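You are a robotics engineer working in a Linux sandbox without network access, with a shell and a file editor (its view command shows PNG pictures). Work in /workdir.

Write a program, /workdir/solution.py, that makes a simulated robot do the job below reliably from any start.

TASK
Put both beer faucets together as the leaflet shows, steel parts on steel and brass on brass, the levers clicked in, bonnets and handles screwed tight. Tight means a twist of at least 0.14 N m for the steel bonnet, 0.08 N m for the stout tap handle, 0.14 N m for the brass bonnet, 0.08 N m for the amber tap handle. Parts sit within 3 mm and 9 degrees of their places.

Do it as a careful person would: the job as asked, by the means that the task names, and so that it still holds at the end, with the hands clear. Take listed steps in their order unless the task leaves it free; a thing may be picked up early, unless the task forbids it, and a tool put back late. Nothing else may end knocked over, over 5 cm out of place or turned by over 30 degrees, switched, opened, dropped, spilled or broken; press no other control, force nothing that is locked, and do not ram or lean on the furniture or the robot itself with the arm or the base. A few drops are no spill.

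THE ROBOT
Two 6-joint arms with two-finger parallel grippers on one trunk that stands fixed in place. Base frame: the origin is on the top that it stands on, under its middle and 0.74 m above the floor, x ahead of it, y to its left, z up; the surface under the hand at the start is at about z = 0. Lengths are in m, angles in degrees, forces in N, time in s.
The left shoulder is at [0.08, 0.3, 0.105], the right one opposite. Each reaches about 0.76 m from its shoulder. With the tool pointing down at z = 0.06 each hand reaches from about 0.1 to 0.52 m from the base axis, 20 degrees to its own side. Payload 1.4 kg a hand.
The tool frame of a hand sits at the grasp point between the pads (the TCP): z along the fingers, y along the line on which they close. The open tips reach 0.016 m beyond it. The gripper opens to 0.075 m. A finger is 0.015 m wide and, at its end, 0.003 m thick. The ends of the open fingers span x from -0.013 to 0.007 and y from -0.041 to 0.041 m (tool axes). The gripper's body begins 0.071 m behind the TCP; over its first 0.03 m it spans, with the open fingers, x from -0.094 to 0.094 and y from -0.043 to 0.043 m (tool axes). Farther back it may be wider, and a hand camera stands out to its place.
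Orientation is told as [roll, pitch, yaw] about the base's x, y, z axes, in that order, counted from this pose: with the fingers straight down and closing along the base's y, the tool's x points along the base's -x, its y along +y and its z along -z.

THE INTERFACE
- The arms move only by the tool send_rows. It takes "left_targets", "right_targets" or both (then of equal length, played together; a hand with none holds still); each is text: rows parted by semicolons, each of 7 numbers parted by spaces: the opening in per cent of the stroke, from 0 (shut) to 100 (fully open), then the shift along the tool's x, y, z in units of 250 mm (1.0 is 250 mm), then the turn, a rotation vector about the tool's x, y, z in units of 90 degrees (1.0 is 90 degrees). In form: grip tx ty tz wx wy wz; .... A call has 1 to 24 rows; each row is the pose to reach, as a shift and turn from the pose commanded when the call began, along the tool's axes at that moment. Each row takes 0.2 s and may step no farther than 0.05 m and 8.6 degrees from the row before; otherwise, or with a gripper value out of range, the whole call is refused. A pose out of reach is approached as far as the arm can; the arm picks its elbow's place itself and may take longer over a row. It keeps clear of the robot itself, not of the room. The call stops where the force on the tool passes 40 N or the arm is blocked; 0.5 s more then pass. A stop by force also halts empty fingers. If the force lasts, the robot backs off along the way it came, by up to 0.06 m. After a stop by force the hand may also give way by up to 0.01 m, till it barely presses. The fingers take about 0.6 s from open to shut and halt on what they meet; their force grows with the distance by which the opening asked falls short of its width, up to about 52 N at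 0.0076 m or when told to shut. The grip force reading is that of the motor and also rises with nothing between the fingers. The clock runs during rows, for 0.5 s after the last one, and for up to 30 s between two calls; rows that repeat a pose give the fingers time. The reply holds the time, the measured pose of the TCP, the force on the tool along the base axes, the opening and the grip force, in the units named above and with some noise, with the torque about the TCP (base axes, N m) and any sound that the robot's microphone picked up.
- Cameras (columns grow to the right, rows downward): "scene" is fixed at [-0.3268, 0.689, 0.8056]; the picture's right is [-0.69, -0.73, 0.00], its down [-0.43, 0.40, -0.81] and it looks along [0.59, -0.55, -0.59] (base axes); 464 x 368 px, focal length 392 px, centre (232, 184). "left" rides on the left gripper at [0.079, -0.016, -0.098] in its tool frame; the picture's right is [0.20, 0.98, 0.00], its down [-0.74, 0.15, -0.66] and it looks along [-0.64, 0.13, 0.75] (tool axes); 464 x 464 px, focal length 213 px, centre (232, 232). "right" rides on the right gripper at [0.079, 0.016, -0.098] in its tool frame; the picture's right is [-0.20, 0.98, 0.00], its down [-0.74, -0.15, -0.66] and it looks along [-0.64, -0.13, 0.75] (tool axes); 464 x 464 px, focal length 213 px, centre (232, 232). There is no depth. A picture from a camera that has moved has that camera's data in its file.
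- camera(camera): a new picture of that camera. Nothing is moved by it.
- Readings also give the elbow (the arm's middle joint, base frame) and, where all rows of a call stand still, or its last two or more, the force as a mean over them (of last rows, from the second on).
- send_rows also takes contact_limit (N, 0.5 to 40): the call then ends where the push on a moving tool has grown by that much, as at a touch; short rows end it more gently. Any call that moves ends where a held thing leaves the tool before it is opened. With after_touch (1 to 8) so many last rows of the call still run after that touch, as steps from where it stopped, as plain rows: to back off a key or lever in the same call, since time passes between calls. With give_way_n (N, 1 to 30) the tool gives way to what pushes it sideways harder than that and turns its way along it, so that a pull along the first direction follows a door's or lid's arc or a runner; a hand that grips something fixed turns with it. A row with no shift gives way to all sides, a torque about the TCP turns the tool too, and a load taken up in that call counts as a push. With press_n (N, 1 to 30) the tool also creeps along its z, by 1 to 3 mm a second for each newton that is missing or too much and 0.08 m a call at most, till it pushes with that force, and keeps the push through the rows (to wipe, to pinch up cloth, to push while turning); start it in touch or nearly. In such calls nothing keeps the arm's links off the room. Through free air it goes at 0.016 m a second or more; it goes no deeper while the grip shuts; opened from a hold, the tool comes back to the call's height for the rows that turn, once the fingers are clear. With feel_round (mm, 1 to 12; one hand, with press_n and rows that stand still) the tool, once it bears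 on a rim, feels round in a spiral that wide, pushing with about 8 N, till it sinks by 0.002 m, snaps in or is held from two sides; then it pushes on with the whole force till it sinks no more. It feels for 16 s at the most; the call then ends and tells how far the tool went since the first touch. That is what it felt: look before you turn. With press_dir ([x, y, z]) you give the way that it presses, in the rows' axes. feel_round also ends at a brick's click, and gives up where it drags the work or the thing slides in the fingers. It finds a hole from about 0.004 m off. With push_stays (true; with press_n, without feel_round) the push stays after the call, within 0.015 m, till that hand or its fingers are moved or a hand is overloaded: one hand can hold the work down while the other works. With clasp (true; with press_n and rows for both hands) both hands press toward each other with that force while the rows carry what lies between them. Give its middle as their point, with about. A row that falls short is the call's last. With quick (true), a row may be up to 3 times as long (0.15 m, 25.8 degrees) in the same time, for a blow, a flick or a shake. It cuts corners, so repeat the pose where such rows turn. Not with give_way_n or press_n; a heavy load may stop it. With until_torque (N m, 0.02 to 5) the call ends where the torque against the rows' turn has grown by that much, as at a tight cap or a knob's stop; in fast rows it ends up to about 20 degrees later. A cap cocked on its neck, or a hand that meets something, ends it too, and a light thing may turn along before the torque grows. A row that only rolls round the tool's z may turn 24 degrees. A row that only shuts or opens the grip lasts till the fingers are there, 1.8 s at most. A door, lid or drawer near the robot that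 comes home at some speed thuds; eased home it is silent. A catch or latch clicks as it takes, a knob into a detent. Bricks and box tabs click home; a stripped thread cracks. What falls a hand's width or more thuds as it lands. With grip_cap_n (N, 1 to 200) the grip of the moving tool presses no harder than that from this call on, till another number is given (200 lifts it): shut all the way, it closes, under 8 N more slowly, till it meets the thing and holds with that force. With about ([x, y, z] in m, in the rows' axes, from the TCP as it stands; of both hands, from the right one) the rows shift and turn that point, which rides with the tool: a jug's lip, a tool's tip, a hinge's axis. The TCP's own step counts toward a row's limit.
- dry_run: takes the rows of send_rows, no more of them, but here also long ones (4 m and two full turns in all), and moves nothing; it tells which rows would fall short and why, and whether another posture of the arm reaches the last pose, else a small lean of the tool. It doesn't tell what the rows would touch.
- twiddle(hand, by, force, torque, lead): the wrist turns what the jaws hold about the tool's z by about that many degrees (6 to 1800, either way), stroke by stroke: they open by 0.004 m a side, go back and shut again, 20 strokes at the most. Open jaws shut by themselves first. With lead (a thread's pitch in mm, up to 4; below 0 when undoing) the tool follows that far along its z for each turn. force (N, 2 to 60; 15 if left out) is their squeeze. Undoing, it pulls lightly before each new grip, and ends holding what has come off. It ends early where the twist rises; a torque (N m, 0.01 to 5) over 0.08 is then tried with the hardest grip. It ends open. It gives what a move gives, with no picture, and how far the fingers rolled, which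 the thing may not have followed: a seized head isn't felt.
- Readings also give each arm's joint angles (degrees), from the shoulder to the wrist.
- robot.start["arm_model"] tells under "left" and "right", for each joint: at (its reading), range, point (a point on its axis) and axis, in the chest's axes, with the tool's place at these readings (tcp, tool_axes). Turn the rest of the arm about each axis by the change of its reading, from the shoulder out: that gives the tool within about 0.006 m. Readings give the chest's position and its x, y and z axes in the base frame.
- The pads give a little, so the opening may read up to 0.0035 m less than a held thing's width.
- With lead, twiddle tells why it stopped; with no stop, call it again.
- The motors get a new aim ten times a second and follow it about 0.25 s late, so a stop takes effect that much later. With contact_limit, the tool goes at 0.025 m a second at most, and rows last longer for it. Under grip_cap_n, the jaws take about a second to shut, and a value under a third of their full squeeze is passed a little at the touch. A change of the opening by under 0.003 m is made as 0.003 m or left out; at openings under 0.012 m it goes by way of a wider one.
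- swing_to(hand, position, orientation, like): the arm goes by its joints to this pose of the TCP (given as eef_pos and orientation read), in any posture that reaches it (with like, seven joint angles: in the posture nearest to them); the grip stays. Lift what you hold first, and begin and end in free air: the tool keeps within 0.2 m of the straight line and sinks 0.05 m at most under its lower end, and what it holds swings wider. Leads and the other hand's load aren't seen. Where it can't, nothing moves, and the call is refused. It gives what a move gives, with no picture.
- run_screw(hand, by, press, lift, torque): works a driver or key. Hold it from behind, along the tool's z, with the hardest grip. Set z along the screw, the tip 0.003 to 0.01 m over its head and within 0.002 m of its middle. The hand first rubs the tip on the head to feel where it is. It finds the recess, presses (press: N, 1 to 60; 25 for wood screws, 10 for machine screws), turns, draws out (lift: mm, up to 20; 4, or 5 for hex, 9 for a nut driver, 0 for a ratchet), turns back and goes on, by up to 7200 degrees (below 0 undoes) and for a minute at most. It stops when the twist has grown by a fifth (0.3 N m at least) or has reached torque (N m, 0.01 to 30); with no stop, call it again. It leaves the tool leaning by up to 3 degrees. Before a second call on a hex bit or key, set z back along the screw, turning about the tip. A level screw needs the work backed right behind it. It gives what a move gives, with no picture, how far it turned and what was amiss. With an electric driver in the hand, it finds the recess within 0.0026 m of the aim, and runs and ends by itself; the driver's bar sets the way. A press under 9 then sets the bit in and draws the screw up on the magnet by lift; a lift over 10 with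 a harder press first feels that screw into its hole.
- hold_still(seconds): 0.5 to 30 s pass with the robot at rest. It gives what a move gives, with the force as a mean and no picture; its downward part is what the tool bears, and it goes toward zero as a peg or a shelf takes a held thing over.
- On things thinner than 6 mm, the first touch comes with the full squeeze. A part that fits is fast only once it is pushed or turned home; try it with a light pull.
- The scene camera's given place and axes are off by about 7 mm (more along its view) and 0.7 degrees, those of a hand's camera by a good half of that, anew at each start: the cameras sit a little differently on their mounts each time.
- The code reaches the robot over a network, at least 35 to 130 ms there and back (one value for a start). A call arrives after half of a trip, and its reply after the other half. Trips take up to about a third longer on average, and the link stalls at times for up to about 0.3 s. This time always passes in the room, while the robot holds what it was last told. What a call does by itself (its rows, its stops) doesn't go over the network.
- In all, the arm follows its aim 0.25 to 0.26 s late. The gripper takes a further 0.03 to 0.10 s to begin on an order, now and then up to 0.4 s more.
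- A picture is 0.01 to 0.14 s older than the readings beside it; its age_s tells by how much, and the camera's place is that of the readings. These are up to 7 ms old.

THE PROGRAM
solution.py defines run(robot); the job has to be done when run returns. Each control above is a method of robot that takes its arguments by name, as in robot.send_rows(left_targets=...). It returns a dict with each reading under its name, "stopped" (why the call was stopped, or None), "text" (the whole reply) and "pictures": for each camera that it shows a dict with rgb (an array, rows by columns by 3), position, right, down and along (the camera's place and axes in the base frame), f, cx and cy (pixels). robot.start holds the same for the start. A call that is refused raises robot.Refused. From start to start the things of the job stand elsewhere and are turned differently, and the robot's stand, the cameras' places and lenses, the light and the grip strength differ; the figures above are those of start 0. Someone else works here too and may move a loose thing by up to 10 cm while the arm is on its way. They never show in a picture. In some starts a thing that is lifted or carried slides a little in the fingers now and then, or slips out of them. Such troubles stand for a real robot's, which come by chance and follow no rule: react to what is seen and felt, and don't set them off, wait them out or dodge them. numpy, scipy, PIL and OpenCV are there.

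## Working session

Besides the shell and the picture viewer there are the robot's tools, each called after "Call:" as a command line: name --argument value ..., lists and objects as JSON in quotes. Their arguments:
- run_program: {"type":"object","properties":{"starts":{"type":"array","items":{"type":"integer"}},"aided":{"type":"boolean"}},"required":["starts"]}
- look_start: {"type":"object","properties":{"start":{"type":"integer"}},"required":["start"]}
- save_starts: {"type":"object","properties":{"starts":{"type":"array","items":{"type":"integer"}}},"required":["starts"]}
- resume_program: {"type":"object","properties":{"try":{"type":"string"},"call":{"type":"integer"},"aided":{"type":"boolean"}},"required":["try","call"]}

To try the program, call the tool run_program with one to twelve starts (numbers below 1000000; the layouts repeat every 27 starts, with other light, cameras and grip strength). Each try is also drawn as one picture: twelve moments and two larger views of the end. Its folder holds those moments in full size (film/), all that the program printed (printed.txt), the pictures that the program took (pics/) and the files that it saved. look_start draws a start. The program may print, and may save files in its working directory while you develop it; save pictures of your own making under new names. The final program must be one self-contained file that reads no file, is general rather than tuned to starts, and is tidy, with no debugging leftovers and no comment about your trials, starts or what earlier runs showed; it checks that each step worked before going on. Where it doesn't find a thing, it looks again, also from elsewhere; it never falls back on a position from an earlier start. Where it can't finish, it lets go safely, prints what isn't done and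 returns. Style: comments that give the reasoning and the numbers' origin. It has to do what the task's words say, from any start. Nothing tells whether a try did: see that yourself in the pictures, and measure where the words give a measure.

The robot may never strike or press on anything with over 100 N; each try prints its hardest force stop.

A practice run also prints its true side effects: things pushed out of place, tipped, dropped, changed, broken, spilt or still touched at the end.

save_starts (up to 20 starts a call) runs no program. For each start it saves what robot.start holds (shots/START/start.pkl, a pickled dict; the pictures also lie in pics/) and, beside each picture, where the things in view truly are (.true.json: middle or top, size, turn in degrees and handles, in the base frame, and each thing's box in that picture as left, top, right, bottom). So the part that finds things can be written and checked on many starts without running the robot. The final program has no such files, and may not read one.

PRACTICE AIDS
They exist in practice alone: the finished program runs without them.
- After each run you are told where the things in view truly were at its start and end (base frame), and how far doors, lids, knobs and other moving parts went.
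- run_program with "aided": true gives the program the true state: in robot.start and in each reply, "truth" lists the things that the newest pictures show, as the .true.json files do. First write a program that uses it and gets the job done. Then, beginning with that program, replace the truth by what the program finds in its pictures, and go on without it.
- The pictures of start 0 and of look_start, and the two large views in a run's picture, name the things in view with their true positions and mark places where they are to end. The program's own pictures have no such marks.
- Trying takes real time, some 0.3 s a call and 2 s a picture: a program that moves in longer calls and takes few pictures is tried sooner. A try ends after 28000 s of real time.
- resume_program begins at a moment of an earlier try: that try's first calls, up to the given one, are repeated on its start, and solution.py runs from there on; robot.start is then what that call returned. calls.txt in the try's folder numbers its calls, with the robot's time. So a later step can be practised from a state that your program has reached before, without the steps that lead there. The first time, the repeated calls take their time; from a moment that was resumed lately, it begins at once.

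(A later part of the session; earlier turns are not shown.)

```bash
cd /workdir && cat src/f_find.py src/g_scene.py
```

```text
# ======================================================================================
# Finding things. Colours are judged against the green mat in the same picture, which
# takes out each camera's exposure and colour cast.
# ======================================================================================

GREY_FROM_MAT = np.array([0.2, 0.12])  # log red/green and blue/green of anything colourless
PAINTS = ("grey", "white", "black", "brass", "red", "blue")


def ramp(x, zero, one):
    return np.clip((x - zero) / (one - zero), 0, 1)


def paint(view, mat):
    """Gives the view a share of each paint for each pixel; returns the mat's log colour."""
    logs = np.log(blurred(view.rgb, 0.5) + 8)
    light, tint = logs[..., 1], logs[..., ::2] - logs[..., 1:2]
    pixels = np.stack(np.meshgrid(*[np.arange(4.0, side, 6) for side in light.shape[::-1]]), -1)
    on_table = level_distance(view.on_level(pixels, 0), STAND_GUESS) < 0.5
    colours = sample(np.dstack([light, tint]), pixels[on_table & view.shows(pixels)])
    if mat is None:
        colours = colours[(colours[:, 1] < -0.07) & (colours[:, 2] < -0.05)]
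    else:
        colours = colours[np.linalg.norm(colours[:, 1:] - mat[1:], axis=1) < 0.07]
    if len(colours) > 150:
        mat = np.median(colours, 0)
    elif mat is None:
        raise Trouble("the mat isn't in view")
    light, tint = light - mat[0], tint - mat[1:]
    red, blue = tint[..., 0], tint[..., 1]
    # The ramps run from the mat's and grey's scatter to the lower quartile of each material.
    paints = {"brass": ramp(-blue, 0.08, 0.5), "blue": ramp(blue - red, 0.1, 0.65),
              "red": ramp(red, 0.35, 0.8) * ramp(blue, -0.4, -0.25)}
    paints["grey"] = (ramp(tint @ GREY_FROM_MAT / (GREY_FROM_MAT @ GREY_FROM_MAT), 0.1, 0.9)
                      * ramp(sum(paints.values()), 0.5, 0))
    paints["white"] = paints["grey"] * ramp(light, -0.1, 0.2)
    paints["black"] = paints["grey"] * ramp(light, -0.05, -0.7)
    view.paints = np.dstack([255 * paints[name] for name in PAINTS]).astype(np.uint8)
    return mat


def repaint(view, bright, dark, marks):
    """Tells grey parts from the colourless fixtures that they lie on, given as solids.

    On a dark one a part is what isn't black. On a bright one it is what has fine shading,
    away from the fixture's own edges and marks.
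    """
    def covered(solids, margin):
        return view.silhouette([solid.hull(margin) for solid in solids])

    grey, black = (view.paints[..., PAINTS.index(name)] for name in ("grey", "black"))
    light = np.log(view.rgb.mean(-1) + 25)
    shading = ramp(blurred(abs(blurred(light, 0.6) - blurred(light, 1.8)), 1), 0.018, 0.07)
    tops = [Solid(slab.middle + slab.half * UP, slab.half * [1, 1, 0], slab.axes) for slab in bright]
    plain = cv2.erode(covered(tops, 0), disc(4)) > cv2.dilate(covered(dark + marks, 0.5 * MM), disc(4))
    on_bright = cv2.dilate(covered(bright, 0.5 * MM), disc(1)) > 0
    on_dark = np.where(on_bright, cv2.erode(covered(dark, 0), disc(2)), covered(dark, 5 * MM)) > 0
    grey[:] = np.where(on_dark, grey - np.minimum(2.0 * black, grey),
                       np.where(on_bright, grey * cv2.erode(shading, disc(1)) * plain, grey))


class Part:
    """A thing to be fitted. `foot` and `axis` tell where it lies, as far as that is known."""

    def __init__(self, name, shape, paints, mirrors=False):
        self.name, self.shape, self.mirrors = name, shape, mirrors
        self.paints = [PAINTS.index(name) for name in paints]
        self.is_rod = shape.length > 0.03
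        self.foot = self.axis = None
        self.faucet = None  # once it is on one
        self.to_turn = 0.0  # what is thought to be left of its thread
        self.doubts = []  # places where a close look didn't bear it out

    def lying(self, foot, axis):
        """A copy of the part in another pose."""
        ghost = copy.copy(self)
        ghost.foot, ghost.axis = foot, axis
        return ghost

    def underside(self):
        """A point under each corner of the part's profile."""
        heights, radii = self.shape.profile.T[..., None]
        return self.foot + heights * self.axis - radii * np.hypot(*self.axis[:2]) * UP

    def lowest(self):
        return self.underside()[:, 2].min()

    def middle(self):
        return self.foot + self.shape.length / 2 * self.axis

    def solids(self):
        ends = {LEVER: (0, 6.5, 21, 60.8), HANDLE: (0, 15, 45, 75, 104)}.get(self.shape)
        ends = np.array(ends) * MM if ends else (0, self.shape.length)
        return [Solid.rod(self.foot + low * self.axis, self.foot + high * self.axis,
                          self.shape.radius_at(np.linspace(low, high, 9)).max())
                for low, high in zip(ends, ends[1:])]

    def share(self, paints):
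        return np.minimum(paints[..., self.paints].sum(-1, dtype=np.float32) / 255, 1)

    def outline(self, view, foot, axes):
        eye = (view.place - foot) @ axes
        spacing = 1.5 * np.linalg.norm(eye) / view.f
        edges = (self.shape.horizon(eye, axes[2], spacing) if self.mirrors
                 else self.shape.edges(eye, spacing))
        # In a picture of its own paint a part is bright; in full colour any step will do.
        return Edges(edges.points, edges.tangents, edges.outward, 0 if view.rgb.ndim == 3 else -1)

    def fit(self, views, foot, axis, shifts, turns, reaches, frame=np.eye(3), by_paint=True,
            slack=()):
        """Refines a pose. Gives it with the contrast (0 to 1) along its outline in each view.

        `shifts` and `turns` are the pose's spreads along and about the axes of `frame`;
        `slack` is the spread of each camera's own place.
        """
        if by_paint:
            views = [view.showing(100 * self.share(view.paints)) for view in views]
        pivot = self.shape.length / 2 * UP
        middle, start = foot + pivot[2] * axis, axes_about(axis)

        def pose(x):
            axes = from_rotvec(frame @ x[3:6]) @ start
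            return middle + frame @ x[:3] - axes @ pivot, axes

        def placed(edges, x, k):
            place, axes = pose(x)
            if len(slack):
                place = place + views[k].axes[:, :2] @ x[7 + 2 * k:9 + 2 * k]
            # Blur swells or shrinks an outline all round; x[6] takes that up.
            return Edges(edges.points + x[6] * edges.outward, edges.tangents, edges.outward,
                         edges.polarity).moved(place, axes)

        def model(x):
            return [(view, None, placed(edges, x, k),
                     lambda y, k=k, edges=edges: views[k].pixels(placed(edges, y, k).points))
                    for k, view in enumerate(views) for edges in [self.outline(view, *pose(x))]]

        spread = np.r_[np.ones(3) * shifts, np.ones(3) * turns + 1e-5, 0.15 * MM, np.repeat(slack, 2)]
        x = fit_edges(model, spread, reaches).x
        contrasts = [contrast_along(view, *edges.in_picture(view)) for view, _, edges, _ in model(x)]
        return pose(x)[0], pose(x)[1][:, 2], np.array(contrasts)

    def seek(self, views, foot, axis, frame):
        """Like fit, against any background, for a part that may have slid or pivoted in the jaws.

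        It is sought within 9 mm and 18 degrees in the x-z plane of `frame`.
        """
        middle, best = foot + self.shape.length / 2 * axis, (-np.inf, foot, axis)
        slides = np.stack(np.meshgrid(np.arange(-9, 9.1, 1.2), 0, np.arange(-9, 9.1, 1.2)), -1)
        slides = slides.reshape(-1, 3) * MM @ frame.T
        for angle in np.arange(-18, 18.1, 1.5) * DEG:
            turned = from_rotvec(angle * frame[:, 1]) @ axis
            place, axes = middle - self.shape.length / 2 * turned, axes_about(turned)
            # Of outlines that show alike, the one nearer to the old pose is the likelier.
            scores = -0.1 * abs(angle) - 3 * np.linalg.norm(slides, axis=1)
            for view in views:
                edges = self.outline(view, place, axes).moved(place, axes)[::2]
                scores += np.nan_to_num(contrast_along(
                    view, view.pixels(edges.points + slides[:, None]), edges.in_picture(view)[1]))
            best = max(best, (scores.max(), place + slides[scores.argmax()], turned),
                       key=lambda pose: pose[0])
        return self.fit(views, *best[1:], 2 * MM, 2 * DEG, (3, 2, 1.5, 1.5), by_paint=False)


def contrast_along(view, pixels, normals):
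    """The mean step (0 to 1) across outlines; NaN where too little of one is in view."""
    seen = view.shows(pixels)
    step = sample(view.rgb, pixels - 1.2 * normals) - sample(view.rgb, pixels + 1.8 * normals)
    step = np.tanh(np.linalg.norm(step, axis=-1) / 50) if view.rgb.ndim == 3 else step / 100
    return (step * seen).sum(-1) / np.where(seen.mean(-1) > 0.3, seen.sum(-1), np.nan)


def make_parts():
    """The twelve parts, the larger of each colour first."""
    return [Part("amber handle", HANDLE, ("red", "brass")), Part("stout handle", HANDLE, ("black",)),
            Part("brass bonnet", BONNET, ("brass",)), Part("brass lever", LEVER, ("brass",)),
            Part("brass collar", COLLAR, ("brass",)),
            Part("first cup", CUP, ("blue",)), Part("second cup", CUP, ("blue",)),
            Part("steel bonnet", BONNET, ("grey",), True), Part("steel lever", LEVER, ("grey",), True),
            Part("first seat", SEAT, ("grey",)), Part("second seat", SEAT, ("grey",)),
            Part("steel collar", COLLAR, ("grey",), True)]


class Map:
    """Paints on level planes, averaged over views. What lies in a plane adds up sharply."""

    CELL = 1.3 * MM
    CORNER, SIZE = np.array([-0.07, -0.54]), (831, 531)  # rows run along x, columns along y

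    def __init__(self, views):
        self.views, self.levels = views, {}
        rows, columns = np.indices(self.SIZE[::-1])
        self.points = np.dstack([self.CORNER + self.CELL * np.dstack([rows, columns]), 0 * rows])

    def level(self, z):
        """The mean paints (0 to 255) in this plane, and how well each cell was seen."""
        if z not in self.levels:
            total = np.zeros(self.SIZE[::-1] + (len(PAINTS) + 1,), np.float32)
            for view in self.views:
                pixels = np.indices(view.blocked.shape)[::-1].transpose(1, 2, 0)
                steep = np.maximum(-view.rays(pixels)[..., 2], 0)
                # Steep rays smear tall things least; near ones show most detail.
                weight = steep**7 * (0.25 / view.place[2])**3 * view.shows(pixels)
                layers = np.dstack([view.paints * weight[..., None], weight]).astype(np.float32)
                to_plane = np.c_[[0, self.CELL, 0], [self.CELL, 0, 0],
                                 np.r_[self.CORNER, z] - view.place]
                camera = np.c_[view.f * np.eye(3, 2), np.r_[view.centre, 1]] @ view.axes.T
                for first in (0, 4):
                    total[..., first:first + 4] += cv2.warpPerspective(
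                        layers[..., first:first + 4], camera @ to_plane, self.SIZE,
                        flags=cv2.INTER_LINEAR | cv2.WARP_INVERSE_MAP)
            self.levels[z] = total[..., :-1] / np.maximum(total[..., -1:], 0.01), total[..., -1]
        return self.levels[z]

    def cells(self, points):
        return (points[:, 1::-1] - self.CORNER[::-1]) / self.CELL

    def footprint(self, solids, margin):
        mask = np.zeros(self.SIZE[::-1], np.uint8)
        for solid in solids:
            cells = self.cells(solid.hull(margin))
            cv2.fillConvexPoly(mask, cv2.convexHull((4 * cells).astype(np.int32)), 1, shift=2)
        return mask > 0

    def match(self, image, depth, reach, yaws, count):
        """The best places and yaws for a footprint in an image of shares.

        depth(x, y) tells how far a point lies within the footprint. A match is filled inside
        and empty in a band around; cells that are NaN count as undecided.
        """
        undecided = np.isnan(image).astype(np.float32)
        image = np.nan_to_num(image, nan=0.35).astype(np.float32)
        side = int(reach / self.CELL) + 5
        x, y = self.CELL * (np.indices((2 * side + 1,) * 2) - side)
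        best, best_yaw = np.full(image.shape, -1.0), np.zeros(image.shape)
        for yaw in yaws:
            inside = depth(x * np.cos(yaw) + y * np.sin(yaw), y * np.cos(yaw) - x * np.sin(yaw))
            core, band = inside > 0, (inside < -2 * MM) & (inside > -6 * MM)
            score = cv2.filter2D(image, -1, core / core.sum() - 0.7 * band / band.sum())
            score[cv2.filter2D(undecided, -1, core / core.sum()) > 0.7] = 0
            best_yaw[score > best] = yaw
            best = np.maximum(best, score)
        found = []
        for _ in range(count):
            cell = np.unravel_index(best.argmax(), best.shape)
            found.append((best[cell], self.points[cell], best_yaw[cell]))
            best[level_distance(self.points, self.points[cell]) < max(reach, 12 * MM)] = -1
        return found

    def best_views(self, point, count):
        """Near views of the point, from directions as different as may be."""
        views = [view for view in self.views if view.shows(view.pixels(point), 10)
                 and (point - view.place) @ view.axes[:, 2] > 0]
        ways = np.array([view.place - point for view in views]).reshape(-1, 3)
        merit, chosen = np.sqrt(abs(unit(ways)[:, 2])) / np.linalg.norm(ways, axis=1), []
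        for _ in range(min(count, len(views))):
            chosen.append(merit.argmax())
            merit *= np.minimum(np.linalg.norm(unit(ways) - unit(ways[chosen[-1]]), axis=1), 0.5)**0.3
        return [views[k] for k in chosen]


def rectangle(half):
    return lambda x, y: np.minimum(half[0] - abs(x), half[1] - abs(y))


def find_robot(map_):
    """The place and axes of the robot's fixed parts, from the dark plates under its arms.

    The calibrated frame hangs on the joints, and lies up to a centimetre off those plates.
    """
    paints, seen = map_.level(2 * MM)
    black = np.where(seen < 0.01, np.nan, paints[..., PAINTS.index("black")] / 255)
    plates = []
    for expected in ARM_PLATE * [[1, 1, 1], [1, -1, 1]]:
        near = (abs(map_.points - expected) < ARM_PLATE_HALF + 25 * MM).all(-1)
        (score, middle, _), = map_.match(np.where(near, black, 0), rectangle(ARM_PLATE_HALF), 0.11,
                                         np.arange(-3, 4) * DEG, 1)
        plates.append(middle if score > 0.2 else expected)
    axes = turn(2, azimuth(plates[0] - plates[1]) - np.pi / 2)
    return np.mean(plates, 0) - ARM_PLATE[0] * axes[:, 0], axes


BOARD_HALF = np.array([60, 35, 5]) * MM


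def find_boards(map_, known):
    """Solids for each drying board: its slab, its socket and its peg."""
    paints, _ = map_.level(10 * MM)
    white = paints[..., PAINTS.index("white")] / 255
    white[map_.footprint(known, 0)] = 0
    boards = []
    for score, middle, yaw in map_.match(white, rectangle(BOARD_HALF), 0.07,
                                         np.arange(0, 180, 2) * DEG, 2):
< truncated lines 296-379 >
...**flaws, foot, axis),
                           key=lambda pose: pose[0])
    return best


def shows_seat(view, faucet):
    """Whether the crisp edge of a seat's bore shows on the smooth floor of a neck."""
    around = heading(np.arange(0, 360, 15) * DEG)
    radii = SEAT.creases[0, 1] + np.array([-0.7, 0.7, -1.9])[:, None, None] * MM
    offsets = np.stack(np.meshgrid(*[np.arange(-3, 3.1, 0.3) * MM] * 2, 0), -1).reshape(-1, 1, 1, 3)
    middle = faucet.at(FITTINGS[SEAT].home + SEAT.creases[0, 0])
    inside, outside, deeper = sample(np.log(view.rgb + 10), view.pixels(
        middle + offsets + radii * around)).swapaxes(0, 1)
    # A smooth floor darkens toward the wall too, but about as much farther in.
    steps = np.median(np.linalg.norm(outside - inside, axis=-1) - 2 * np.linalg.norm(inside - deeper, axis=-1), 1)
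    log("seat", steps.max())
    return steps.max() > 0.14  # a seat gives 0.2 to 1, a bare floor about 0.08


def shows_cup(view, faucet):
    """Whether blue shows round the lever, where the top of a cup belongs."""
    ring = faucet.at(FITTINGS[CUP].home + CUP.length) + 6.5 * MM * heading(np.arange(0, 360, 15) * DEG)
    blue = sample(view.paints[..., PAINTS.index("blue")], view.pixels(ring)).mean() / 255
    log("cup", blue)
    return blue > 0.15


# ======================================================================================
# The scene: looking at the table, and keeping track of what lies where
# ======================================================================================

BALL = unit(np.array([way for way in np.ndindex(3, 3, 3) if way != (1, 1, 1)]) - 1.0)
# Everything within the arms' working reach, up to the cards.
TABLE_SPOTS = np.stack(np.meshgrid(np.arange(-0.01, 0.535, 0.015), np.arange(-0.465, 0.47, 0.015),
                                   [0.005]), -1).reshape(-1, 3)
TABLE_EDGE = Solid.box((-0.2, -0.7, 0), (-0.035, 0.7, 0.03))
FOUND = 0.27  # contrast along an outline: parts show 0.35 to 0.9, chance fits stay under 0.2


class Scene:
    def __init__(self, robot):
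        self.robot = robot
        self.arms = {side: Arm(robot, side) for side in (1, -1)}
        self.room = Room(self.arms)
        self.calibration = Calibration(self.arms)
        self.parts = make_parts()
        self.mats = {1: None, -1: None}
        self.cards, self.boards = [], []
        # Until they are seen, the stand and the cards get all the room that they might take.
        self.room.solids["stand"] = [Solid.box((0.13, -0.21, 0), (0.42, 0.21, 0.135))]
        self.room.solids["cards"] = [Solid.box((0.45, -0.7, 0), (0.8, 0.7, 0.3))]

    def put(self, part, foot, axis=UP):
        """Records where a part is; a foot of None says that this isn't known."""
        part.foot, part.axis = foot, axis
        self.room.solids[part.name] = [] if foot is None else part.solids()

    def loose_parts(self):
        return [part for part in self.parts if part.faucet is None and part.foot is not None]

    def snapshot(self, arm):
        view = arm.look()
        view.postures = {side: (other.motors.copy(), other.width) for side, other in self.arms.items()}
        return view

    def prepare(self, view):
        """Masks what hides the table in a view, and sorts its colours."""
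        self.arms[view.side].repose(view)
        fixed = self.room.solids["robot"] + self.room.solids["stand"]
        bodies = [hull for solid in fixed for hull in [solid.hull(1.5 * MM)]
                  if hull[:, 2].max() > LITTER]
        bodies += [card_solid(card).hull(3 * MM) for card in self.cards]
        for side, (motors, width) in view.postures.items():
            places, radii = self.room.balls(self.arms[side], motors, width, NO_LOAD)
            keep = np.arange(len(radii)) < 8 if side == view.side else radii > 3 * MM
            bodies += list(places[keep, None] + 1.1 * radii[keep, None, None] * BALL)
        view.blocked |= view.silhouette(bodies)
        self.mats[view.side] = paint(view, self.mats[view.side])
        plate, tray, *rest = self.room.solids["stand"]
        repaint(view, [plate] + self.boards[::3], [tray] + self.robot_feet(),
                rest + self.boards[1::3] + self.boards[2::3])
        return view

    def look(self, arm):
        return self.prepare(self.snapshot(arm))

    def calibrate(self):
        """Measures the errors of both arms and the stand's pose. Gives the views taken for that."""
        calibration, views = self.calibration, []
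        for arm in self.arms.values():
            if arm.side not in calibration.mounts:
                # The hands start low and near the cards; up and back is free.
                arm.play(arm.motors_for(np.array([0.33, 0.3 * arm.side, 0.15]), tool_axes(0, 10 * DEG)))
                calibration.measure_mount(arm, [arm.posed(self.robot.start["pictures"][arm.name])])
        for arm in self.arms.values():
            own = self.view_stand(arm)
            self.room.park(arm)
            if not calibration.review(arm, own):
                calibration.forget(arm)
                calibration.mounts.pop(arm.side, None)
                arm.errors[:] = 0
                raise Trouble(f"the {arm.name} camera can't make out the faucet stand")
            views += own
        self.place_stand()
        return [self.prepare(view) for view in views]

    def place_stand(self):
        self.room.solids["stand"] = [solid.moved(*stand_frame(self.calibration.stand))
                                     for solid in stand_solids()]

    def view_stand(self, arm):
        """Has a hand camera view the stand from a dozen unlike postures, learning from each."""
        room, calibration, views, good = self.room, self.calibration, [], 0
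        for _ in range(24):
            if good == 0:
                postures, eyes = room.viewpoints(arm, np.array([0.3, 0, 0.1]), (0.28, 0.33),
                                                 (25 * DEG, 55 * DEG), margin=0.03)
                merit = -abs(postures - arm.motors).max(1) - 5 * (eyes[:, 2] < 0.28)
            else:
                middle = stand_frame(calibration.stand)[0] + 0.07 * UP
                postures, eyes = room.viewpoints(arm, middle, (0.17, 0.30), (10 * DEG, 60 * DEG))
                merit = -0.25 * abs(postures - arm.motors).max(1)
            if views:
                # The first steps are small, so that the model so far still finds the edges.
                used = np.array([view.motors for view in views])
                novelty = np.linalg.norm(postures[:, None] - used, axis=-1).min(1)
                merit += np.minimum(novelty, 0.5 if good < 3 else np.inf) * (1 if good else 3)
            if not room.visit(arm, postures, merit):
                continue
            views.append(self.snapshot(arm))
            if calibration.sight(views[-1], good == 0, (10, 7, 5, 3, 2, 1.5) if good < 6 else (5, 3, 2, 1.5)):
                good += 1
                if good in (3, 12):
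                    calibration.measure_mount(arm, views)
                calibration.solve()
                self.place_stand()
            if good == 12:
                break
        return views

    def survey(self, spots, views=()):
        """Adds views till each spot was seen from two sides, as far as the arms can manage."""
        room, views = self.room, list(views)
        others = [name for name in room.solids if name not in ("robot", "stand")]
        spots = spots[room.distance(spots, others) > 12 * MM]
        tries = np.zeros(len(spots))

        def ways_from(view):
            way = view.place - spots
            distance = np.linalg.norm(way, axis=1)
            good = (view.shows(view.pixels(spots), 8) & (distance < 0.36)
                    & (way[:, 2] > 0.55 * distance) & (way @ view.axes[:, 2] < -0.02))
            return np.where(good[:, None], unit(way), np.nan)

        ways = [np.full(spots.shape, np.nan)] + [ways_from(view) for view in views]
        for arm in self.arms.values():
            for _ in range(25):
                count = np.isfinite(ways).all(-1).sum(0)
                mean = np.nansum(ways, 0) / np.maximum(count, 1)[:, None]
                spread = np.sqrt(np.nansum((ways - mean)**2, (0, 2)))
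                need = 0.5 * (count == 0) + 0.5 * ramp(spread, 0.35, 0)
                need *= (need > 0.15) & (tries < 2) & (spots[:, 1] * arm.side > -0.03)
                if not need.any():
                    break
                needy = np.flatnonzero(need)
                nearness = np.exp(-(level_distance(spots[needy, None], spots[needy]) / 0.09)**2)
                k = needy[(nearness @ need[needy]).argmax()]
                tries[level_distance(spots, spots[k]) < 0.025] += 1
                room.park(self.arms[-arm.side])
                if self.view_from_afar(arm, spots[k], [way[k] for way in ways], others):
                    views.append(self.look(arm))
                    ways.append(ways_from(views[-1]))
        return views

    def view_from_afar(self, arm, spot, earlier_ways, ignore):
        postures, eyes = self.room.viewpoints(arm, spot, (0.2, 0.3), (0, 45 * DEG), 8000)
        clear = self.room.in_sight(arm, postures, eyes, spot, ignore)
        postures, ways = postures[clear], unit(eyes[clear] - spot)
        novelty = np.linalg.norm(ways[:, None] - np.nan_to_num(earlier_ways, nan=9), axis=-1).min(1)
        return self.room.visit(arm, postures, np.minimum(novelty, 0.6) - 0.3 * np.arccos(ways[:, 2])
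                               - 0.1 * abs(postures - arm.motors).max(1))

    def take_stock(self, views):
        """Finds the cards, the boards and all parts that aren't on a faucet."""
        map_ = Map(views)
        place, axes = find_robot(map_)
        log("robot", place / MM, azimuth(axes[:, 0]) / DEG)
        self.room.solids["robot"] = [solid.moved(place, axes) for solid in robot_solids()]
        self.cards = self.cards or find_cards(map_)
        if self.cards:
            self.room.solids["cards"] = [card_solid(card) for card in self.cards]
        self.boards = sum(find_boards(map_, self.room.solids["stand"] + self.robot_feet() + self.cards), [])
        self.room.solids["boards"] = self.boards
        for part in self.loose_parts():
            self.put(part, None)
        self.find_missing(Map([self.prepare(view) for view in views]))

    def robot_feet(self):
        return [solid for solid in self.room.solids["robot"] if solid.hull()[:, 2].min() < 0.01]

    def support(self, point):
        """The height of the mat, or of the low fixture that lies at this point."""
        column = point * [1, 1, 0] + np.arange(0, LITTER, 0.5 * MM)[:, None] * UP
        inside = self.room.distance(column, [part.name for part in self.parts]) < 0.1 * MM
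        return column[inside, 2].max(initial=0)

    def air_under(self, part):
        """The least gap between a part's underside and the mat or fixture below it."""
        return min(point[2] - self.support(point) for point in part.underside())

    def find_missing(self, map_):
        dark = self.robot_feet() + self.room.solids["stand"]
        for part in self.parts:
            if part.foot is None and part.faucet is None:
                known = self.cards + [TABLE_EDGE] + [solid for other in self.loose_parts()
                                                     for solid in other.solids()]
                alike = dark if PAINTS.index("black") in part.paints else []
                contrast, foot, axis = find_part(map_, part, known, alike, self.support)
                log("find", part.name, f"{contrast:.2f}", None if foot is None else foot / MM, axis)
                if contrast > FOUND:
                    self.put(part, foot, axis)

    def look_round(self, middle):
        """Finds anew what lies round a place, after a part wasn't there or one was in the way."""
        # A part may have been moved by 0.1 m, and reaches up to 0.05 m from its middle.
        map_ = Map(self.survey(TABLE_SPOTS[level_distance(TABLE_SPOTS, middle) < 0.15]))
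        for part in self.loose_parts():
            views = map_.best_views(part.middle(), 4)
            if level_distance(part.middle(), middle) < 0.11 and views and not self.refit(part, views[::-1]):
                self.put(part, None)
        self.find_missing(map_)

    def close_views(self, arm, part):
        """Two near pictures of a part from directions well apart."""
        middle, views = part.middle(), []
        nearest = 0.09 + part.is_rod * part.shape.length / 3
        for extra in (0.05, 0.05, 0.15, 0.15):
            postures, eyes = self.room.viewpoints(arm, middle, (nearest, nearest + extra),
                                                  (15 * DEG, 50 * DEG), 20000, 12 * MM)
            clear = self.room.in_sight(arm, postures, eyes, middle + 4 * MM * UP, [part.name])
            postures, eyes = postures[clear], eyes[clear]
            merit = -np.linalg.norm(eyes - middle, axis=1) - 0.02 * abs(postures - arm.motors).max(1)
            for view in views:
                merit += 0.1 * np.linalg.norm(unit(eyes - middle) - unit(view.place - middle), axis=1)
            if self.room.visit(arm, postures, merit):
                views.append(self.look(arm))
            if len(views) == 2:
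                break
        return views

    def refit(self, part, views, reaches=(12, 8, 5, 3, 2, 1.5), ground=None, either_way=False):
        """Refines a part's pose; tells whether the last view, and most others, still show it.

        `ground` is the height at which the table was felt.
        """
        # From views close together the height is unsure, but a part rests on something. A rod
        # that seems sunk into a fixture may just as well lie beside it.
        drop, sink = self.air_under(part), 1.2 * MM
        if ground is not None:
            drop, sink = part.lowest() - ground, (0.4 if part.is_rod else 0.1) * MM
        elif part.is_rod:
            drop = max(drop, min(part.lowest(), 0))
        guesses = [(part.foot - drop * UP, part.axis)]
        if part.is_rod and ground is None and drop > 3 * MM:
            guesses.append((part.foot, part.axis))
        if part.is_rod and either_way:
            guesses += [(foot + part.shape.length * axis, -axis) for foot, axis in guesses]
        spread = [5 * MM, 5 * MM, sink], 5 * DEG * part.is_rod
        # The arm's model errs by about 1.5 mm between postures; the last view's is the one to work in.
        slack = np.r_[[1.5 * MM] * (len(views) - 1), 0.4 * MM]
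        fits = [part.fit(views, *guess, *spread, reaches, slack=slack) for guess in guesses]
        foot, axis, contrasts = max(fits, key=lambda fit: np.nansum(fit[2]) - 15 * max(
            self.air_under(part.lying(*fit[:2])), 0))
        seen = contrasts[np.isfinite(contrasts)]
        log("refit", part.name, (foot - part.foot) / MM, contrasts)
        if not len(seen) or np.median(seen) < FOUND or seen[-1] < 0.6 * FOUND:
            return False
        self.put(part, foot, axis)
        return True
```

```bash
cd /workdir && cat src/h_plan.py src/i_hands.py
```

```text
# ======================================================================================
# Holds, and which of them lead from where a part lies to its place on a faucet
# ======================================================================================

TIP_CORNERS = np.array([(5.6, 0, 15.6), (-7, 0, 15.6)]) * MM  # as the table feels them
FACINGS = np.arange(-180, 180, 7.5) * DEG
LIFT = 45 * MM  # from a part on the table up to where the arm may travel
RAISE = 15 * MM  # so much of that way is straight up in any case


class Hold:
    """How a part sits in the jaws: its foot in the tool frame, and the lean that stands it up."""

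    def __init__(self, foot, lean, bank=0.0):
        self.foot, self.lean, self.bank = foot, lean, bank
        self.axis = tool_axes(0, lean, bank)[2]

    @staticmethod
    def on(arm, foot, axis, centred=True):
        """The hold of a hand on a part in this pose. Closing jaws centre it and turn it square."""
        tcp, axes = arm.pose()
        foot, axis = np.array([foot - tcp, axis]) @ axes * [1, not centred, 1]
        return Hold(foot, np.arctan2(-axis[0], -axis[2]), np.arcsin(axis[1]))

    @staticmethod
    def from_end(lean, gap, bank=0.0):
        """The fingers reach down a part till `gap` above its foot."""
        hold = Hold(np.array([-0.7 + 4 * np.sin(lean), 0, 15.6]) * MM, lean, bank)
        return hold.slid(hold.gap() - gap)

    @staticmethod
    def from_side(lean, height, depth):
        """The fingers cross a part at this height and reach `depth` past its axis."""
        hold = Hold(TIP_CORNERS.mean(0), lean)
        across = np.sign(lean) * np.array([-np.cos(lean), 0, np.sin(lean)])
        beyond = ((TIP_CORNERS - hold.foot) @ across).max()
        return Hold(hold.foot + (beyond - depth) * across - height * hold.axis, lean)

    def slid(self, way):
        return Hold(self.foot + way * self.axis, self.lean, self.bank)

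    def gap(self):
        return ((TIP_CORNERS - self.foot) @ self.axis).min()

    def tool(self, foot, facing, frame=np.eye(3)):
        """The tool's pose with the part's foot there and its axis along the frame's z."""
        axes = frame @ tool_axes(facing, self.lean, self.bank)
        tcp = foot - axes @ self.foot
        return tcp, np.broadcast_to(axes, tcp.shape + (3,))

    def part_pose(self, arm):
        tcp, axes = arm.pose()
        return tcp + axes @ self.foot, axes @ self.axis

    def balls(self, shape):
        if shape.length < 0.03:
            return np.array([[*(self.foot + shape.length / 2 * self.axis),
                              np.hypot(shape.radius, shape.length / 2) - 1 * MM]])
        heights = np.linspace(3 * MM, shape.length - 4 * MM, 9)
        return np.c_[self.foot + heights[:, None] * self.axis, shape.radius_at(heights)]


class Fitting:
    """How a kind of part goes on. Heights are of its foot, in mm above the neck's rim.

    top: what it has to clear; mouth: where it catches if it is off centre; end: how far it
    goes in by itself; home: where it belongs. `force` is the grip that carries it.
    """

    def __init__(self, top, mouth, end, home, force):
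        self.top, self.mouth, self.end, self.home = np.array([top, mouth, end, home]) * MM
        self.force = force


STEM = 35.4  # the top of a lever that is clicked in
FITTINGS = {SEAT: Fitting(0, 0, -3.1, -25.4, 25), LEVER: Fitting(0, 0, -15.3, -25.4, 40),
            CUP: Fitting(STEM, STEM, -3.1, -7.5, 25), BONNET: Fitting(STEM, STEM - 13, -4, -8, 25),
            COLLAR: Fitting(STEM, STEM, 9.3, 9.3, 25), HANDLE: Fitting(STEM, STEM, 27.7, 23.3, 50)}
RING_GAP = 3.1 * MM  # a ring stands out this far under the fingertips


class Faucet:
    def __init__(self, metal, beer, rim):
        self.metal, self.beer, self.rim = metal, beer, rim

    def at(self, height):
        return self.rim + np.multiply.outer(height, UP)


class Pick:
    """A way to take a part: by this arm with this hold, from this side of it.

    The hand leaves by the shift `rise`, which clears the part's place, and on to `way_out`.
    """

    def __init__(self, arm, hold, spin, width, opening, rise, way_out, merit):
        self.arm, self.hold, self.spin, self.merit = arm, hold, spin, merit
        self.width, self.opening, self.rise, self.way_out = width, opening, rise, way_out
        self.slants = rise[:2].any()

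    def tool(self, part):
        return self.hold.tool(part.foot, self.spin, part_frame(part.axis))


def part_frame(axis):
    """Axes with z along a part; where it lies, x points down."""
    if axis[2] > 0.7:
        return from_rotvec(np.cross(UP, axis))
    down = unit(axis * axis[2] - UP)
    return np.stack([down, np.cross(axis, down), axis], 1)


def holds_for(part):
    """Holds that the table allows, each with its spins, the part's width there and a merit.

    The camera on one side and the gripper's body on the other let the tool lean from -28 to
    38 degrees over the table.
    """
    shape = part.shape
    if part.axis[2] > 0.7:
        # At the necks the wrist's range asks for some 22 degrees.
        return [(Hold.from_end(lean * DEG, RING_GAP), FACINGS, 2 * shape.radius, -abs(lean - 22) / 80)
                for lean in (22, 29, 36, 12, 0, -12, -22)]
    # A lever by its stem, a handle near its middle: lower down, the fingers would meet the faucet.
    height, depth = {LEVER: (38 * MM, 3.8 * MM), HANDLE: (55 * MM, 8.7 * MM)}.get(
        shape, (shape.length / 2, 4 * MM))
    heights = height + np.array([0, 8, -8, 16, -16])[:1 + 2 * part.is_rod + 2 * (shape is HANDLE)] * MM
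    spins = np.array([0, -8, 8, -16, 16, -24, 24]) * DEG
    return [(Hold.from_side(lean * DEG, at, depth), spins + np.pi * (lean < 0),
             2 * shape.radius_at(at), -abs(abs(lean) - 64) / 200 - abs(at - height) / (80 * MM))
            for lean in (64, 72, 81, 90, 102, 115, -64, -77, -90, -102, -115) for at in heights]


def awkward_holds(shape):
    """Holds for a ring close to an arm's foot; they only serve to move it away.

    The hand may slant sideways too, and may take the ring with the edges of its pads.
    """
    holds = []
    for lean, bank, short in itertools.product((-27, -17, -6, 17, 33), (0, 14, -14, 24, -24),
                                               (0, 4.5, -4.5)):
        # The lower finger just clears the mat, and the upper one has to reach the ring.
        slant = abs(np.sin(bank * DEG))
        gap = 0.7 * MM + (shape.radius + 4.5 * MM) * slant
        if gap + shape.radius * slant < shape.length - 2.5 * MM:
            hold = Hold.from_end(lean * DEG, gap, bank * DEG)
            hold.foot += short * MM * tool_axes(0, hold.lean, hold.bank)[0]
            holds.append((hold, FACINGS, 2 * shape.radius + 5 * MM * slant,
                          -0.25 - slant - abs(short) / 50))
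    return holds


class Planner:
    def __init__(self, scene):
        self.scene, self.room = scene, scene.room
        self.spurned = {side: np.zeros((0, 6)) for side in scene.arms}  # postures that failed

    def spurn(self, arm, tcp, axes):
        self.spurned[arm.side] = np.r_[self.spurned[arm.side], [arm.motors_for(tcp, axes)]]

    def is_spurned(self, arm, motors):
        return (abs(motors[..., None, :] - self.spurned[arm.side]).max(-1) < 4 * DEG).any(-1)

    def comfort(self, arm, tcps, axes, opening, ignore=()):
        """How well (up to 1; under 0: not at all) the arm can take each row of tool poses."""
        motors = arm.motors_for(tcps, axes)
        merit = np.minimum((joint_room(motors) - 2.5 * DEG) / (12 * DEG), 1).min(-1)
        merit[self.is_spurned(arm, motors).any(-1)] = -1
        usable = merit > 0
        gaps = self.room.clearance(arm, motors[usable].reshape(-1, 6), opening, NO_LOAD, ignore, True)
        gaps = gaps.reshape(-1, motors.shape[-2]).min(-1)
        # Near the ends of the wrist's sway, small moves of the tool take large ones of the joints.
        sway = abs(motors[usable, :, 4] - np.pi / 2).max(-1)
        merit[usable] = np.minimum(merit[usable], gaps / (6 * MM)) * (1 - (sway / 1.6)**2)
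        return merit

    def at_faucet(self, arm, hold, faucet, heights, opening, ignore=()):
        """The comfort of each of FACINGS, with the held part's foot at these heights."""
        tcps, axes = hold.tool(faucet.at(np.array(heights)), FACINGS[:, None])
        return self.comfort(arm, tcps, axes, opening, ignore)

    def ways_on(self, arm, hold, part, faucet, width):
        fitting = FITTINGS[part.shape]
        heights = fitting.top + 15 * MM, fitting.end + 4 * MM
        return self.at_faucet(arm, hold, faucet, heights, width + 8 * MM, [part.name])

    def picks(self, part, arms, faucet=None, ignore=(), known=None):
        """Ways to take a part, best first; with a faucet, only those that bring it there."""
        picks, known, holds = [], {} if known is None else known, holds_for(part)
        from_foot = from_guard(part.middle()) * [1, 1, 0]
        cramped = not faucet and np.linalg.norm(from_foot) < 0.08 + part.is_rod * 0.03
        if cramped and part.axis[2] > 0.7:
            holds += awkward_holds(part.shape)
        for (hold, spins, width, merit), arm in itertools.product(holds, arms):
            key = arm.side, hold.lean, *hold.foot
            if faucet and key not in known:
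                known[key] = hold.lean > 0 and self.ways_on(arm, hold, part, faucet, width).max()
            onward = known[key] if faucet else 1
            if onward <= 0:
                continue
            outward = (part.middle() - arm_foot(arm.side)) * [1, 1, 0]
            # Close to its own foot the hand has no room straight up; far out it sees poorly.
            way_out = LIFT * (UP + unit(outward) * (np.linalg.norm(outward) < 0.15))
            merit -= max(np.linalg.norm(outward) - 0.35, 0) * 2
            tcps, axes = hold.tool(part.foot, spins[:, None], part_frame(part.axis))
            ways = [(13 * MM, RAISE * UP, way_out, 0), (7 * MM, RAISE * UP, way_out, 0.25),
                    (10 * MM, RAISE * UP, 1.5 * RAISE * UP, 0.35)]
            if cramped:
                # The guard overhangs the mat, so the jaws come in low, between its edge and the mat.
                slide = unit(np.cross(axes[..., 1], UP))
                slide *= np.sign(slide @ from_foot)[..., None]
                ways[2] = 9 * MM, 12 * MM * UP + 20 * MM * slide, LIFT * (UP + slide), 0.2
            for slack, rise, way, cost in ways:
                shifts = np.concatenate([0 * tcps, 0 * tcps + rise, 0 * tcps + way], 1)
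                comfort = self.comfort(arm, tcps + shifts, np.broadcast_to(axes, shifts.shape + (3,)),
                                       width + slack, [part.name, *ignore])
                worth = (np.sqrt(np.maximum(comfort, 0) * onward) + merit - cost
                         - (part.axis[2] < 0.7) * abs(np.sin(spins)))
                picks += [Pick(arm, hold, spins[k], width, width + slack, *shifts[k, 1:], worth[k])
                          for k in np.flatnonzero(comfort > 0)]
        return sorted(picks, key=lambda pick: -pick.merit)

    def resting_places(self, arm, part, hold, opening, faucet):
        """Poses on the bare mat, best first, that a held part can be brought to.

        With a faucet, only those from which it can then be taken straight there.
        """
        spots, known = TABLE_SPOTS[::7], {}
        free = self.room.distance(spots, [part.name], 0.1) - part.is_rod * part.shape.length / 2
        away = level_distance(spots, arm_foot(arm.side))
        merit = (np.minimum(free, 0.06) - 0.3 * abs(away - 0.24)
                 - 0.05 * level_distance(spots, arm.pose()[0]))
        usable = (free > 0.025) & (spots[:, 0] > 0.08) & (abs(spots[:, 1]) < 0.42)
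        for spot in spots[usable][np.argsort(-merit[usable])][:40]:
            outward = azimuth(spot - arm_foot(arm.side))
            for yaw in outward + np.array([0, 30, -30, 60, -60, 90, -90, 120, -120]) * DEG:
                ghost = part.lying(*resting_pose(part, spot, yaw))
                spin = np.pi * (hold.lean < 0) if part.is_rod else yaw
                tcp, axes = hold.tool(ghost.foot, spin, part_frame(ghost.axis))
                if (self.comfort(arm, tcp + np.array([[[0], [LIFT]]]) * UP, np.array([[axes] * 2]),
                                 opening, [part.name])[0] > 0.25
                        and (not faucet or any(onward.merit > 0.4 for onward in self.picks(
                            ghost, self.scene.arms.values(), faucet, known=known)[:1]))):
                    yield ghost.foot, ghost.axis, spin


def resting_pose(part, spot, yaw):
    """Foot and axis of a part that rests on the mat, a rod with its top toward `yaw`."""
    if not part.is_rod:
        return spot * [1, 1, 0], UP
    # A lever rests on its ball and its top end, a handle on its ferrule and its belly.
    slope, height = (-4.2 * DEG, 8.8 * MM) if part.shape is LEVER else (3 * DEG, 9 * MM)
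    axis = heading(yaw) * np.cos(slope) + UP * np.sin(slope)
    return spot * [1, 1, 0] + height * UP - part.shape.length / 2 * heading(yaw), axis


# ======================================================================================
# Taking parts and putting them down
# ======================================================================================

class Lost(Trouble):
    """A part isn't where it was thought to be, or something unknown lies beside it."""

    def __init__(self, part, how, place):
        super().__init__(f"the {part.name} {how}")
        self.part, self.place = part, place


def grips(arm, width):
    """Whether the shut jaws are as wide as the part; the pads give by up to 3.5 mm."""
    return -3.7 * MM < arm.width - width < 2.5 * MM


class Hands:
    def __init__(self, scene):
        self.scene, self.room, self.arms = scene, scene.room, scene.arms
        self.planner = Planner(scene)
        self.arm = self.part = self.hold = self.width = None  # of the part in hand

    def approach(self, arm, tcp, axes, shifts, opening=None):
        """Goes to the first of these shifts of a pose; tells whether the robot would go on to the rest."""
        self.room.park(self.arms[-arm.side])
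        if opening is not None and abs(arm.opening - opening) > 3 * MM:
            arm.open(opening)  # the robot judges a move by the jaws as they stand
        short, *goals = arm.motors_for(tcp + np.array(shifts), np.array([axes] * len(shifts)))
        try:
            refused = arm.balks_at([short, *goals])
            if refused is None or abs(refused - goals[-1]).max() > abs(short - goals).max():
                self.room.travel(arm, short)
                if arm.balks_at(goals) is None:
                    return True
        except Trouble as trouble:
            log(trouble)
        log("spurned", goals[-1] / DEG)
        self.planner.spurn(arm, tcp, axes)
        return False

    def inspect(self, arm, part):
        """Takes a close look at a part, which has to bear it out. Gives the views."""
        self.room.park(self.arms[-arm.side])
        views = self.scene.close_views(arm, part)
        if views and not self.scene.refit(part, views, either_way=True):
            part.doubts.append(part.middle())
            raise Lost(part, "isn't where it was seen", part.middle())
        return views

    def take(self, part, arm, faucet):
        """Picks a part up; with a faucet, in a way that suits it. Tells whether there was one."""
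        scene = self.scene
        views = self.inspect(arm, part)
        untried = (pick for pick in self.planner.picks(part, [arm], faucet)
                   if not self.planner.is_spurned(arm, arm.motors_for(*pick.tool(part))))
        for pick in itertools.islice(untried, 40):
            # The touch on the table aims 8 mm deeper than the pick.
            shifts = pick.way_out, pick.rise, 0 * UP, -8 * MM * UP * (not pick.slants)
            if self.approach(arm, *pick.tool(part), shifts, pick.opening):
                break
        else:
            return False
        views.append(scene.look(arm))
        if not scene.refit(part, views):
            raise Lost(part, "was moved", part.middle())
        try:
            self.reach_down(part, pick, views)
            arm.shut(FITTINGS[part.shape].force)
            if not grips(arm, pick.width):
                raise Lost(part, f"wasn't in the jaws ({arm.width / MM:.1f} mm)", part.middle())
        except Trouble:
            self.planner.spurn(arm, *pick.tool(part))
            self.back_off(arm, pick.opening, pick.rise)
            self.back_off(arm, pick.opening, pick.way_out - pick.rise)
            raise
        self.arm, self.part, self.width = arm, part, arm.width
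        self.note(Hold.on(arm, part.foot, part.axis, centred=not pick.hold.bank))
        scene.put(part, None)
        for way in (pick.rise, pick.way_out - pick.rise):
            with contextlib.suppress(OutOfReach):
                arm.shift(way)
        if not pick.hold.bank:
            self.check_hold()
        return True

    def reach_down(self, part, pick, views):
        """Brings the open jaws round a part. The table, where it is felt, corrects its height."""
        arm, scene = pick.arm, self.scene
        tcp, axes = pick.tool(part)
        arm.glide(tcp + pick.rise, axes, 6 * MM)
        arm.settle(tcp + pick.rise, axes, TIP_CORNERS.mean(0), 1.5 * MM)
        tips = np.concatenate([on_finger(TIP_CORNERS, finger, pick.opening) for finger in (-1, 1)])
        under = tcp + tips @ axes.T
        ground = scene.support(part.middle())
        level = (self.room.distance(under * [1, 1, 0] + (ground + 5 * MM) * UP, [part.name]).min() > 4 * MM
                 and all(abs(scene.support(point) - ground) < 1 * MM for point in under))
        if level and not pick.slants and part.lowest() < ground + 3.5 * MM:
            arm.glide(tcp - (under[:, 2].min() - part.lowest() + 4.5 * MM) * UP, axes, 2.5 * MM)
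            now, now_axes = arm.pose()
            felt = (now + tips @ now_axes.T)[:, 2].min()
            log(f"felt {felt / MM:.1f} seen {part.lowest() / MM:.1f}")
            if felt > part.lowest() + 4.5 * MM:
                raise Lost(part, "has something in the way beside it", part.middle())
            scene.put(part, part.foot + (felt - part.lowest()) * UP, part.axis)
            scene.refit(part, views, (4, 3, 2, 1.5), felt)
            tcp, axes = pick.tool(part)
        with contextlib.suppress(OutOfReach):  # falling just short will do; the grip tells
            arm.glide(tcp, axes, 2.5 * MM)
        arm.settle(tcp, axes, TIP_CORNERS.mean(0), (2 if pick.slants else 0.7) * MM)
        log("reached", (arm.pose()[0] - tcp) / MM, arm.adrift, pick.slants)

    def back_off(self, arm, opening, way):
        """Sets the jaws' opening and draws them away, as far as the arm reaches."""
        arm.relax()
        arm.open(opening)
        tcp, axes = arm.pose()
        ends = tcp + np.linspace(1, 0.1, 10)[:, None] * way
        reachable = joint_room(arm.motors_for(ends, np.array([axes] * 10))) > 2 * DEG
        if reachable.any():
            with contextlib.suppress(OutOfReach):
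                arm.glide(ends[reachable.argmax()], axes, 6 * MM)

    def note(self, hold):
        self.hold, self.arm.load = hold, hold.balls(self.part.shape)

    def forget(self):
        for arm in self.arms.values():
            arm.load = NO_LOAD
        self.arm = self.part = self.hold = None

    def check_grip(self):
        if self.arm.width < self.width - 3 * MM:
            lost = Lost(self.part, "slipped out", self.hold.part_pose(self.arm)[0])
            self.forget()
            raise lost

    def check_hold(self):
        """Looks how far the part has slid in the jaws. One camera can't tell how it leans."""
        arm, part = self.arm, self.part
        self.check_grip()
        view = self.scene.look(arm)
        view.blocked[:] = 0
        foot, axis, contrasts = part.fit([view], *self.hold.part_pose(arm), [1 * MM, 0.3 * MM, 1 * MM],
                                         0, (6, 4, 3, 2, 1.5), arm.pose()[1])
        hold = Hold.on(arm, foot, axis)
        log("hold", (hold.foot - self.hold.foot) / MM, contrasts)
        hook("hold", self, view, hold)
        if contrasts[0] > FOUND:
            self.note(hold)

    def post_watch(self):
        """Brings the other hand's camera beside the rod in hand; tells whether it got there."""
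        room, watcher = self.room, self.arms[-self.arm.side]
        foot, axis = self.hold.part_pose(self.arm)
        target, across = foot + 0.4 * self.part.shape.length * axis, self.arm.pose()[1][:, 1]
        for farthest in (0.22, 0.32):
            postures, eyes = room.viewpoints(watcher, target, (farthest - 0.1, farthest),
                                             (45 * DEG, 90 * DEG), 20000, 0.03)
            aside = abs(unit(eyes - target) @ across)
            usable = (room.in_sight(watcher, postures, eyes, foot) & (aside > 0.45)
                      & ((eyes - target) @ self.arm.pose()[1][:, 2] > -0.05))
            merit = aside - 3 * np.linalg.norm(eyes - target, axis=1)
            log("watch", len(postures), usable.sum(), merit[usable].max(initial=-9))
            if room.visit(watcher, postures[usable], merit[usable]):
                return True
        return False

    def watch(self):
        """Finds with both hands' cameras how the rod sits in the jaws; tells whether it shows."""
        arm = self.arm
        self.check_grip()
        tcp, axes = arm.pose()
        own, other = arm.look(), self.arms[-arm.side].look()
        other.blocked |= other.silhouette([
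            tcp + on_finger(piece, finger, arm.width) @ axes.T
            for piece in FINGER_PIECES + [GRIPPER_BODY] for finger in (-1, 1)])
        foot, axis, contrasts = self.part.seek([own, other], *self.hold.part_pose(arm), axes)
        hold = Hold.on(arm, foot, axis, centred=False)
        log("watched", (hold.foot - self.hold.foot) / MM, f"{(hold.lean - self.hold.lean) / DEG:.1f} bank {hold.bank / DEG:.1f}", contrasts)
        hook("watch", self, [own, other], hold)
        if contrasts[1] > 0.45:
            self.note(hold)
        return contrasts[1] > 0.45

    def set_aside(self, faucet=None):
        """Puts the part in hand on the bare mat; with a faucet, where it can be taken there."""
        arm, part, hold, opening = self.arm, self.part, self.hold, self.width + 13 * MM
        for foot, axis, spin in self.planner.resting_places(arm, part, hold, opening, faucet):
            tcp, axes = hold.tool(foot, spin, part_frame(axis))
            arrived = self.approach(arm, tcp, axes, (LIFT * UP, 0 * UP))
            self.check_grip()
            if arrived:
                break
        else:
            raise Trouble(f"there is no room to put the {part.name} down")
        arm.glide(tcp + 6 * MM * UP, axes, 6 * MM)
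        arm.glide(tcp - 2 * MM * UP, axes, 2 * MM)
        self.scene.put(part, hold.part_pose(arm)[0] * [1, 1, 0] + foot[2] * UP, axis)
        self.forget()
        self.back_off(arm, opening, LIFT * UP)

    def get_free(self):
        """After a mishap: puts down what is carried, and draws back from whatever is near."""
        if self.part:
            self.check_grip()
            foot = self.hold.part_pose(self.arm)[0]
            # Straight up frees it from a neck or a lever.
            self.back_off(self.arm, 0.0, (LIFT if foot[2] < 0.1 else STEM * MM + 25 * MM) * UP)
            self.set_aside()
        for arm in self.arms.values():
            if self.room.clearance(arm, arm.motors)[0] < 8 * MM:
                self.back_off(arm, max(arm.opening, arm.width + 10 * MM), -40 * MM * arm.pose()[1][:, 2])

    def move_aside(self, part):
        """Takes a part out of another's way; tells whether a hand could get at it."""
        for pick in self.planner.picks(part, self.arms.values())[:1]:
            if self.take(part, pick.arm, None):
                self.set_aside()
                return True
        return False

    def make_room(self, part):
        """Sees to it that a part can be taken: by a closer look, or by moving a neighbour."""
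        arms, planner = self.arms.values(), self.planner
        self.inspect(min(arms, key=lambda arm: level_distance(arm_foot(arm.side), part.foot)), part)
        if planner.picks(part, arms):
            return
        near = [other for other in self.scene.loose_parts()
                if other is not part and level_distance(other.middle(), part.middle()) < 0.13]
        near.sort(key=lambda other: (not planner.picks(part, arms, ignore=[other.name]),
                                     min(solid.distance(part.middle()) for solid in other.solids())))
        if not (planner.picks(part, arms, ignore=[other.name for other in near])
                and any(self.move_aside(other) for other in near)):
            part.doubts.append(part.middle())
            raise Lost(part, "is where no hand can get at it", part.middle())

    def fetch(self, part, faucet):
        """Ends with the part in hand, held so that it can be brought to the faucet."""
        for _ in range(6):
            onward = faucet
            picks = self.planner.picks(part, self.arms.values(), faucet)
            if not picks or picks[0].merit < 0.15:
                aside = self.planner.picks(part, self.arms.values())
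                if aside and (not picks or aside[0].merit > picks[0].merit + 0.25):
                    picks, onward = aside, None
            log(part.name, *[f"{pick.arm.name} lean {pick.hold.lean / DEG:.0f} merit {pick.merit:.2f}" for pick in picks[:1]], "" if onward else "aside")
            if not picks:
                self.make_room(part)
            elif self.take(part, picks[0].arm, onward):
                if onward:
                    return
                self.set_aside(faucet)
        raise Trouble(f"the {part.name} can't be taken in a way that suits its faucet")
```

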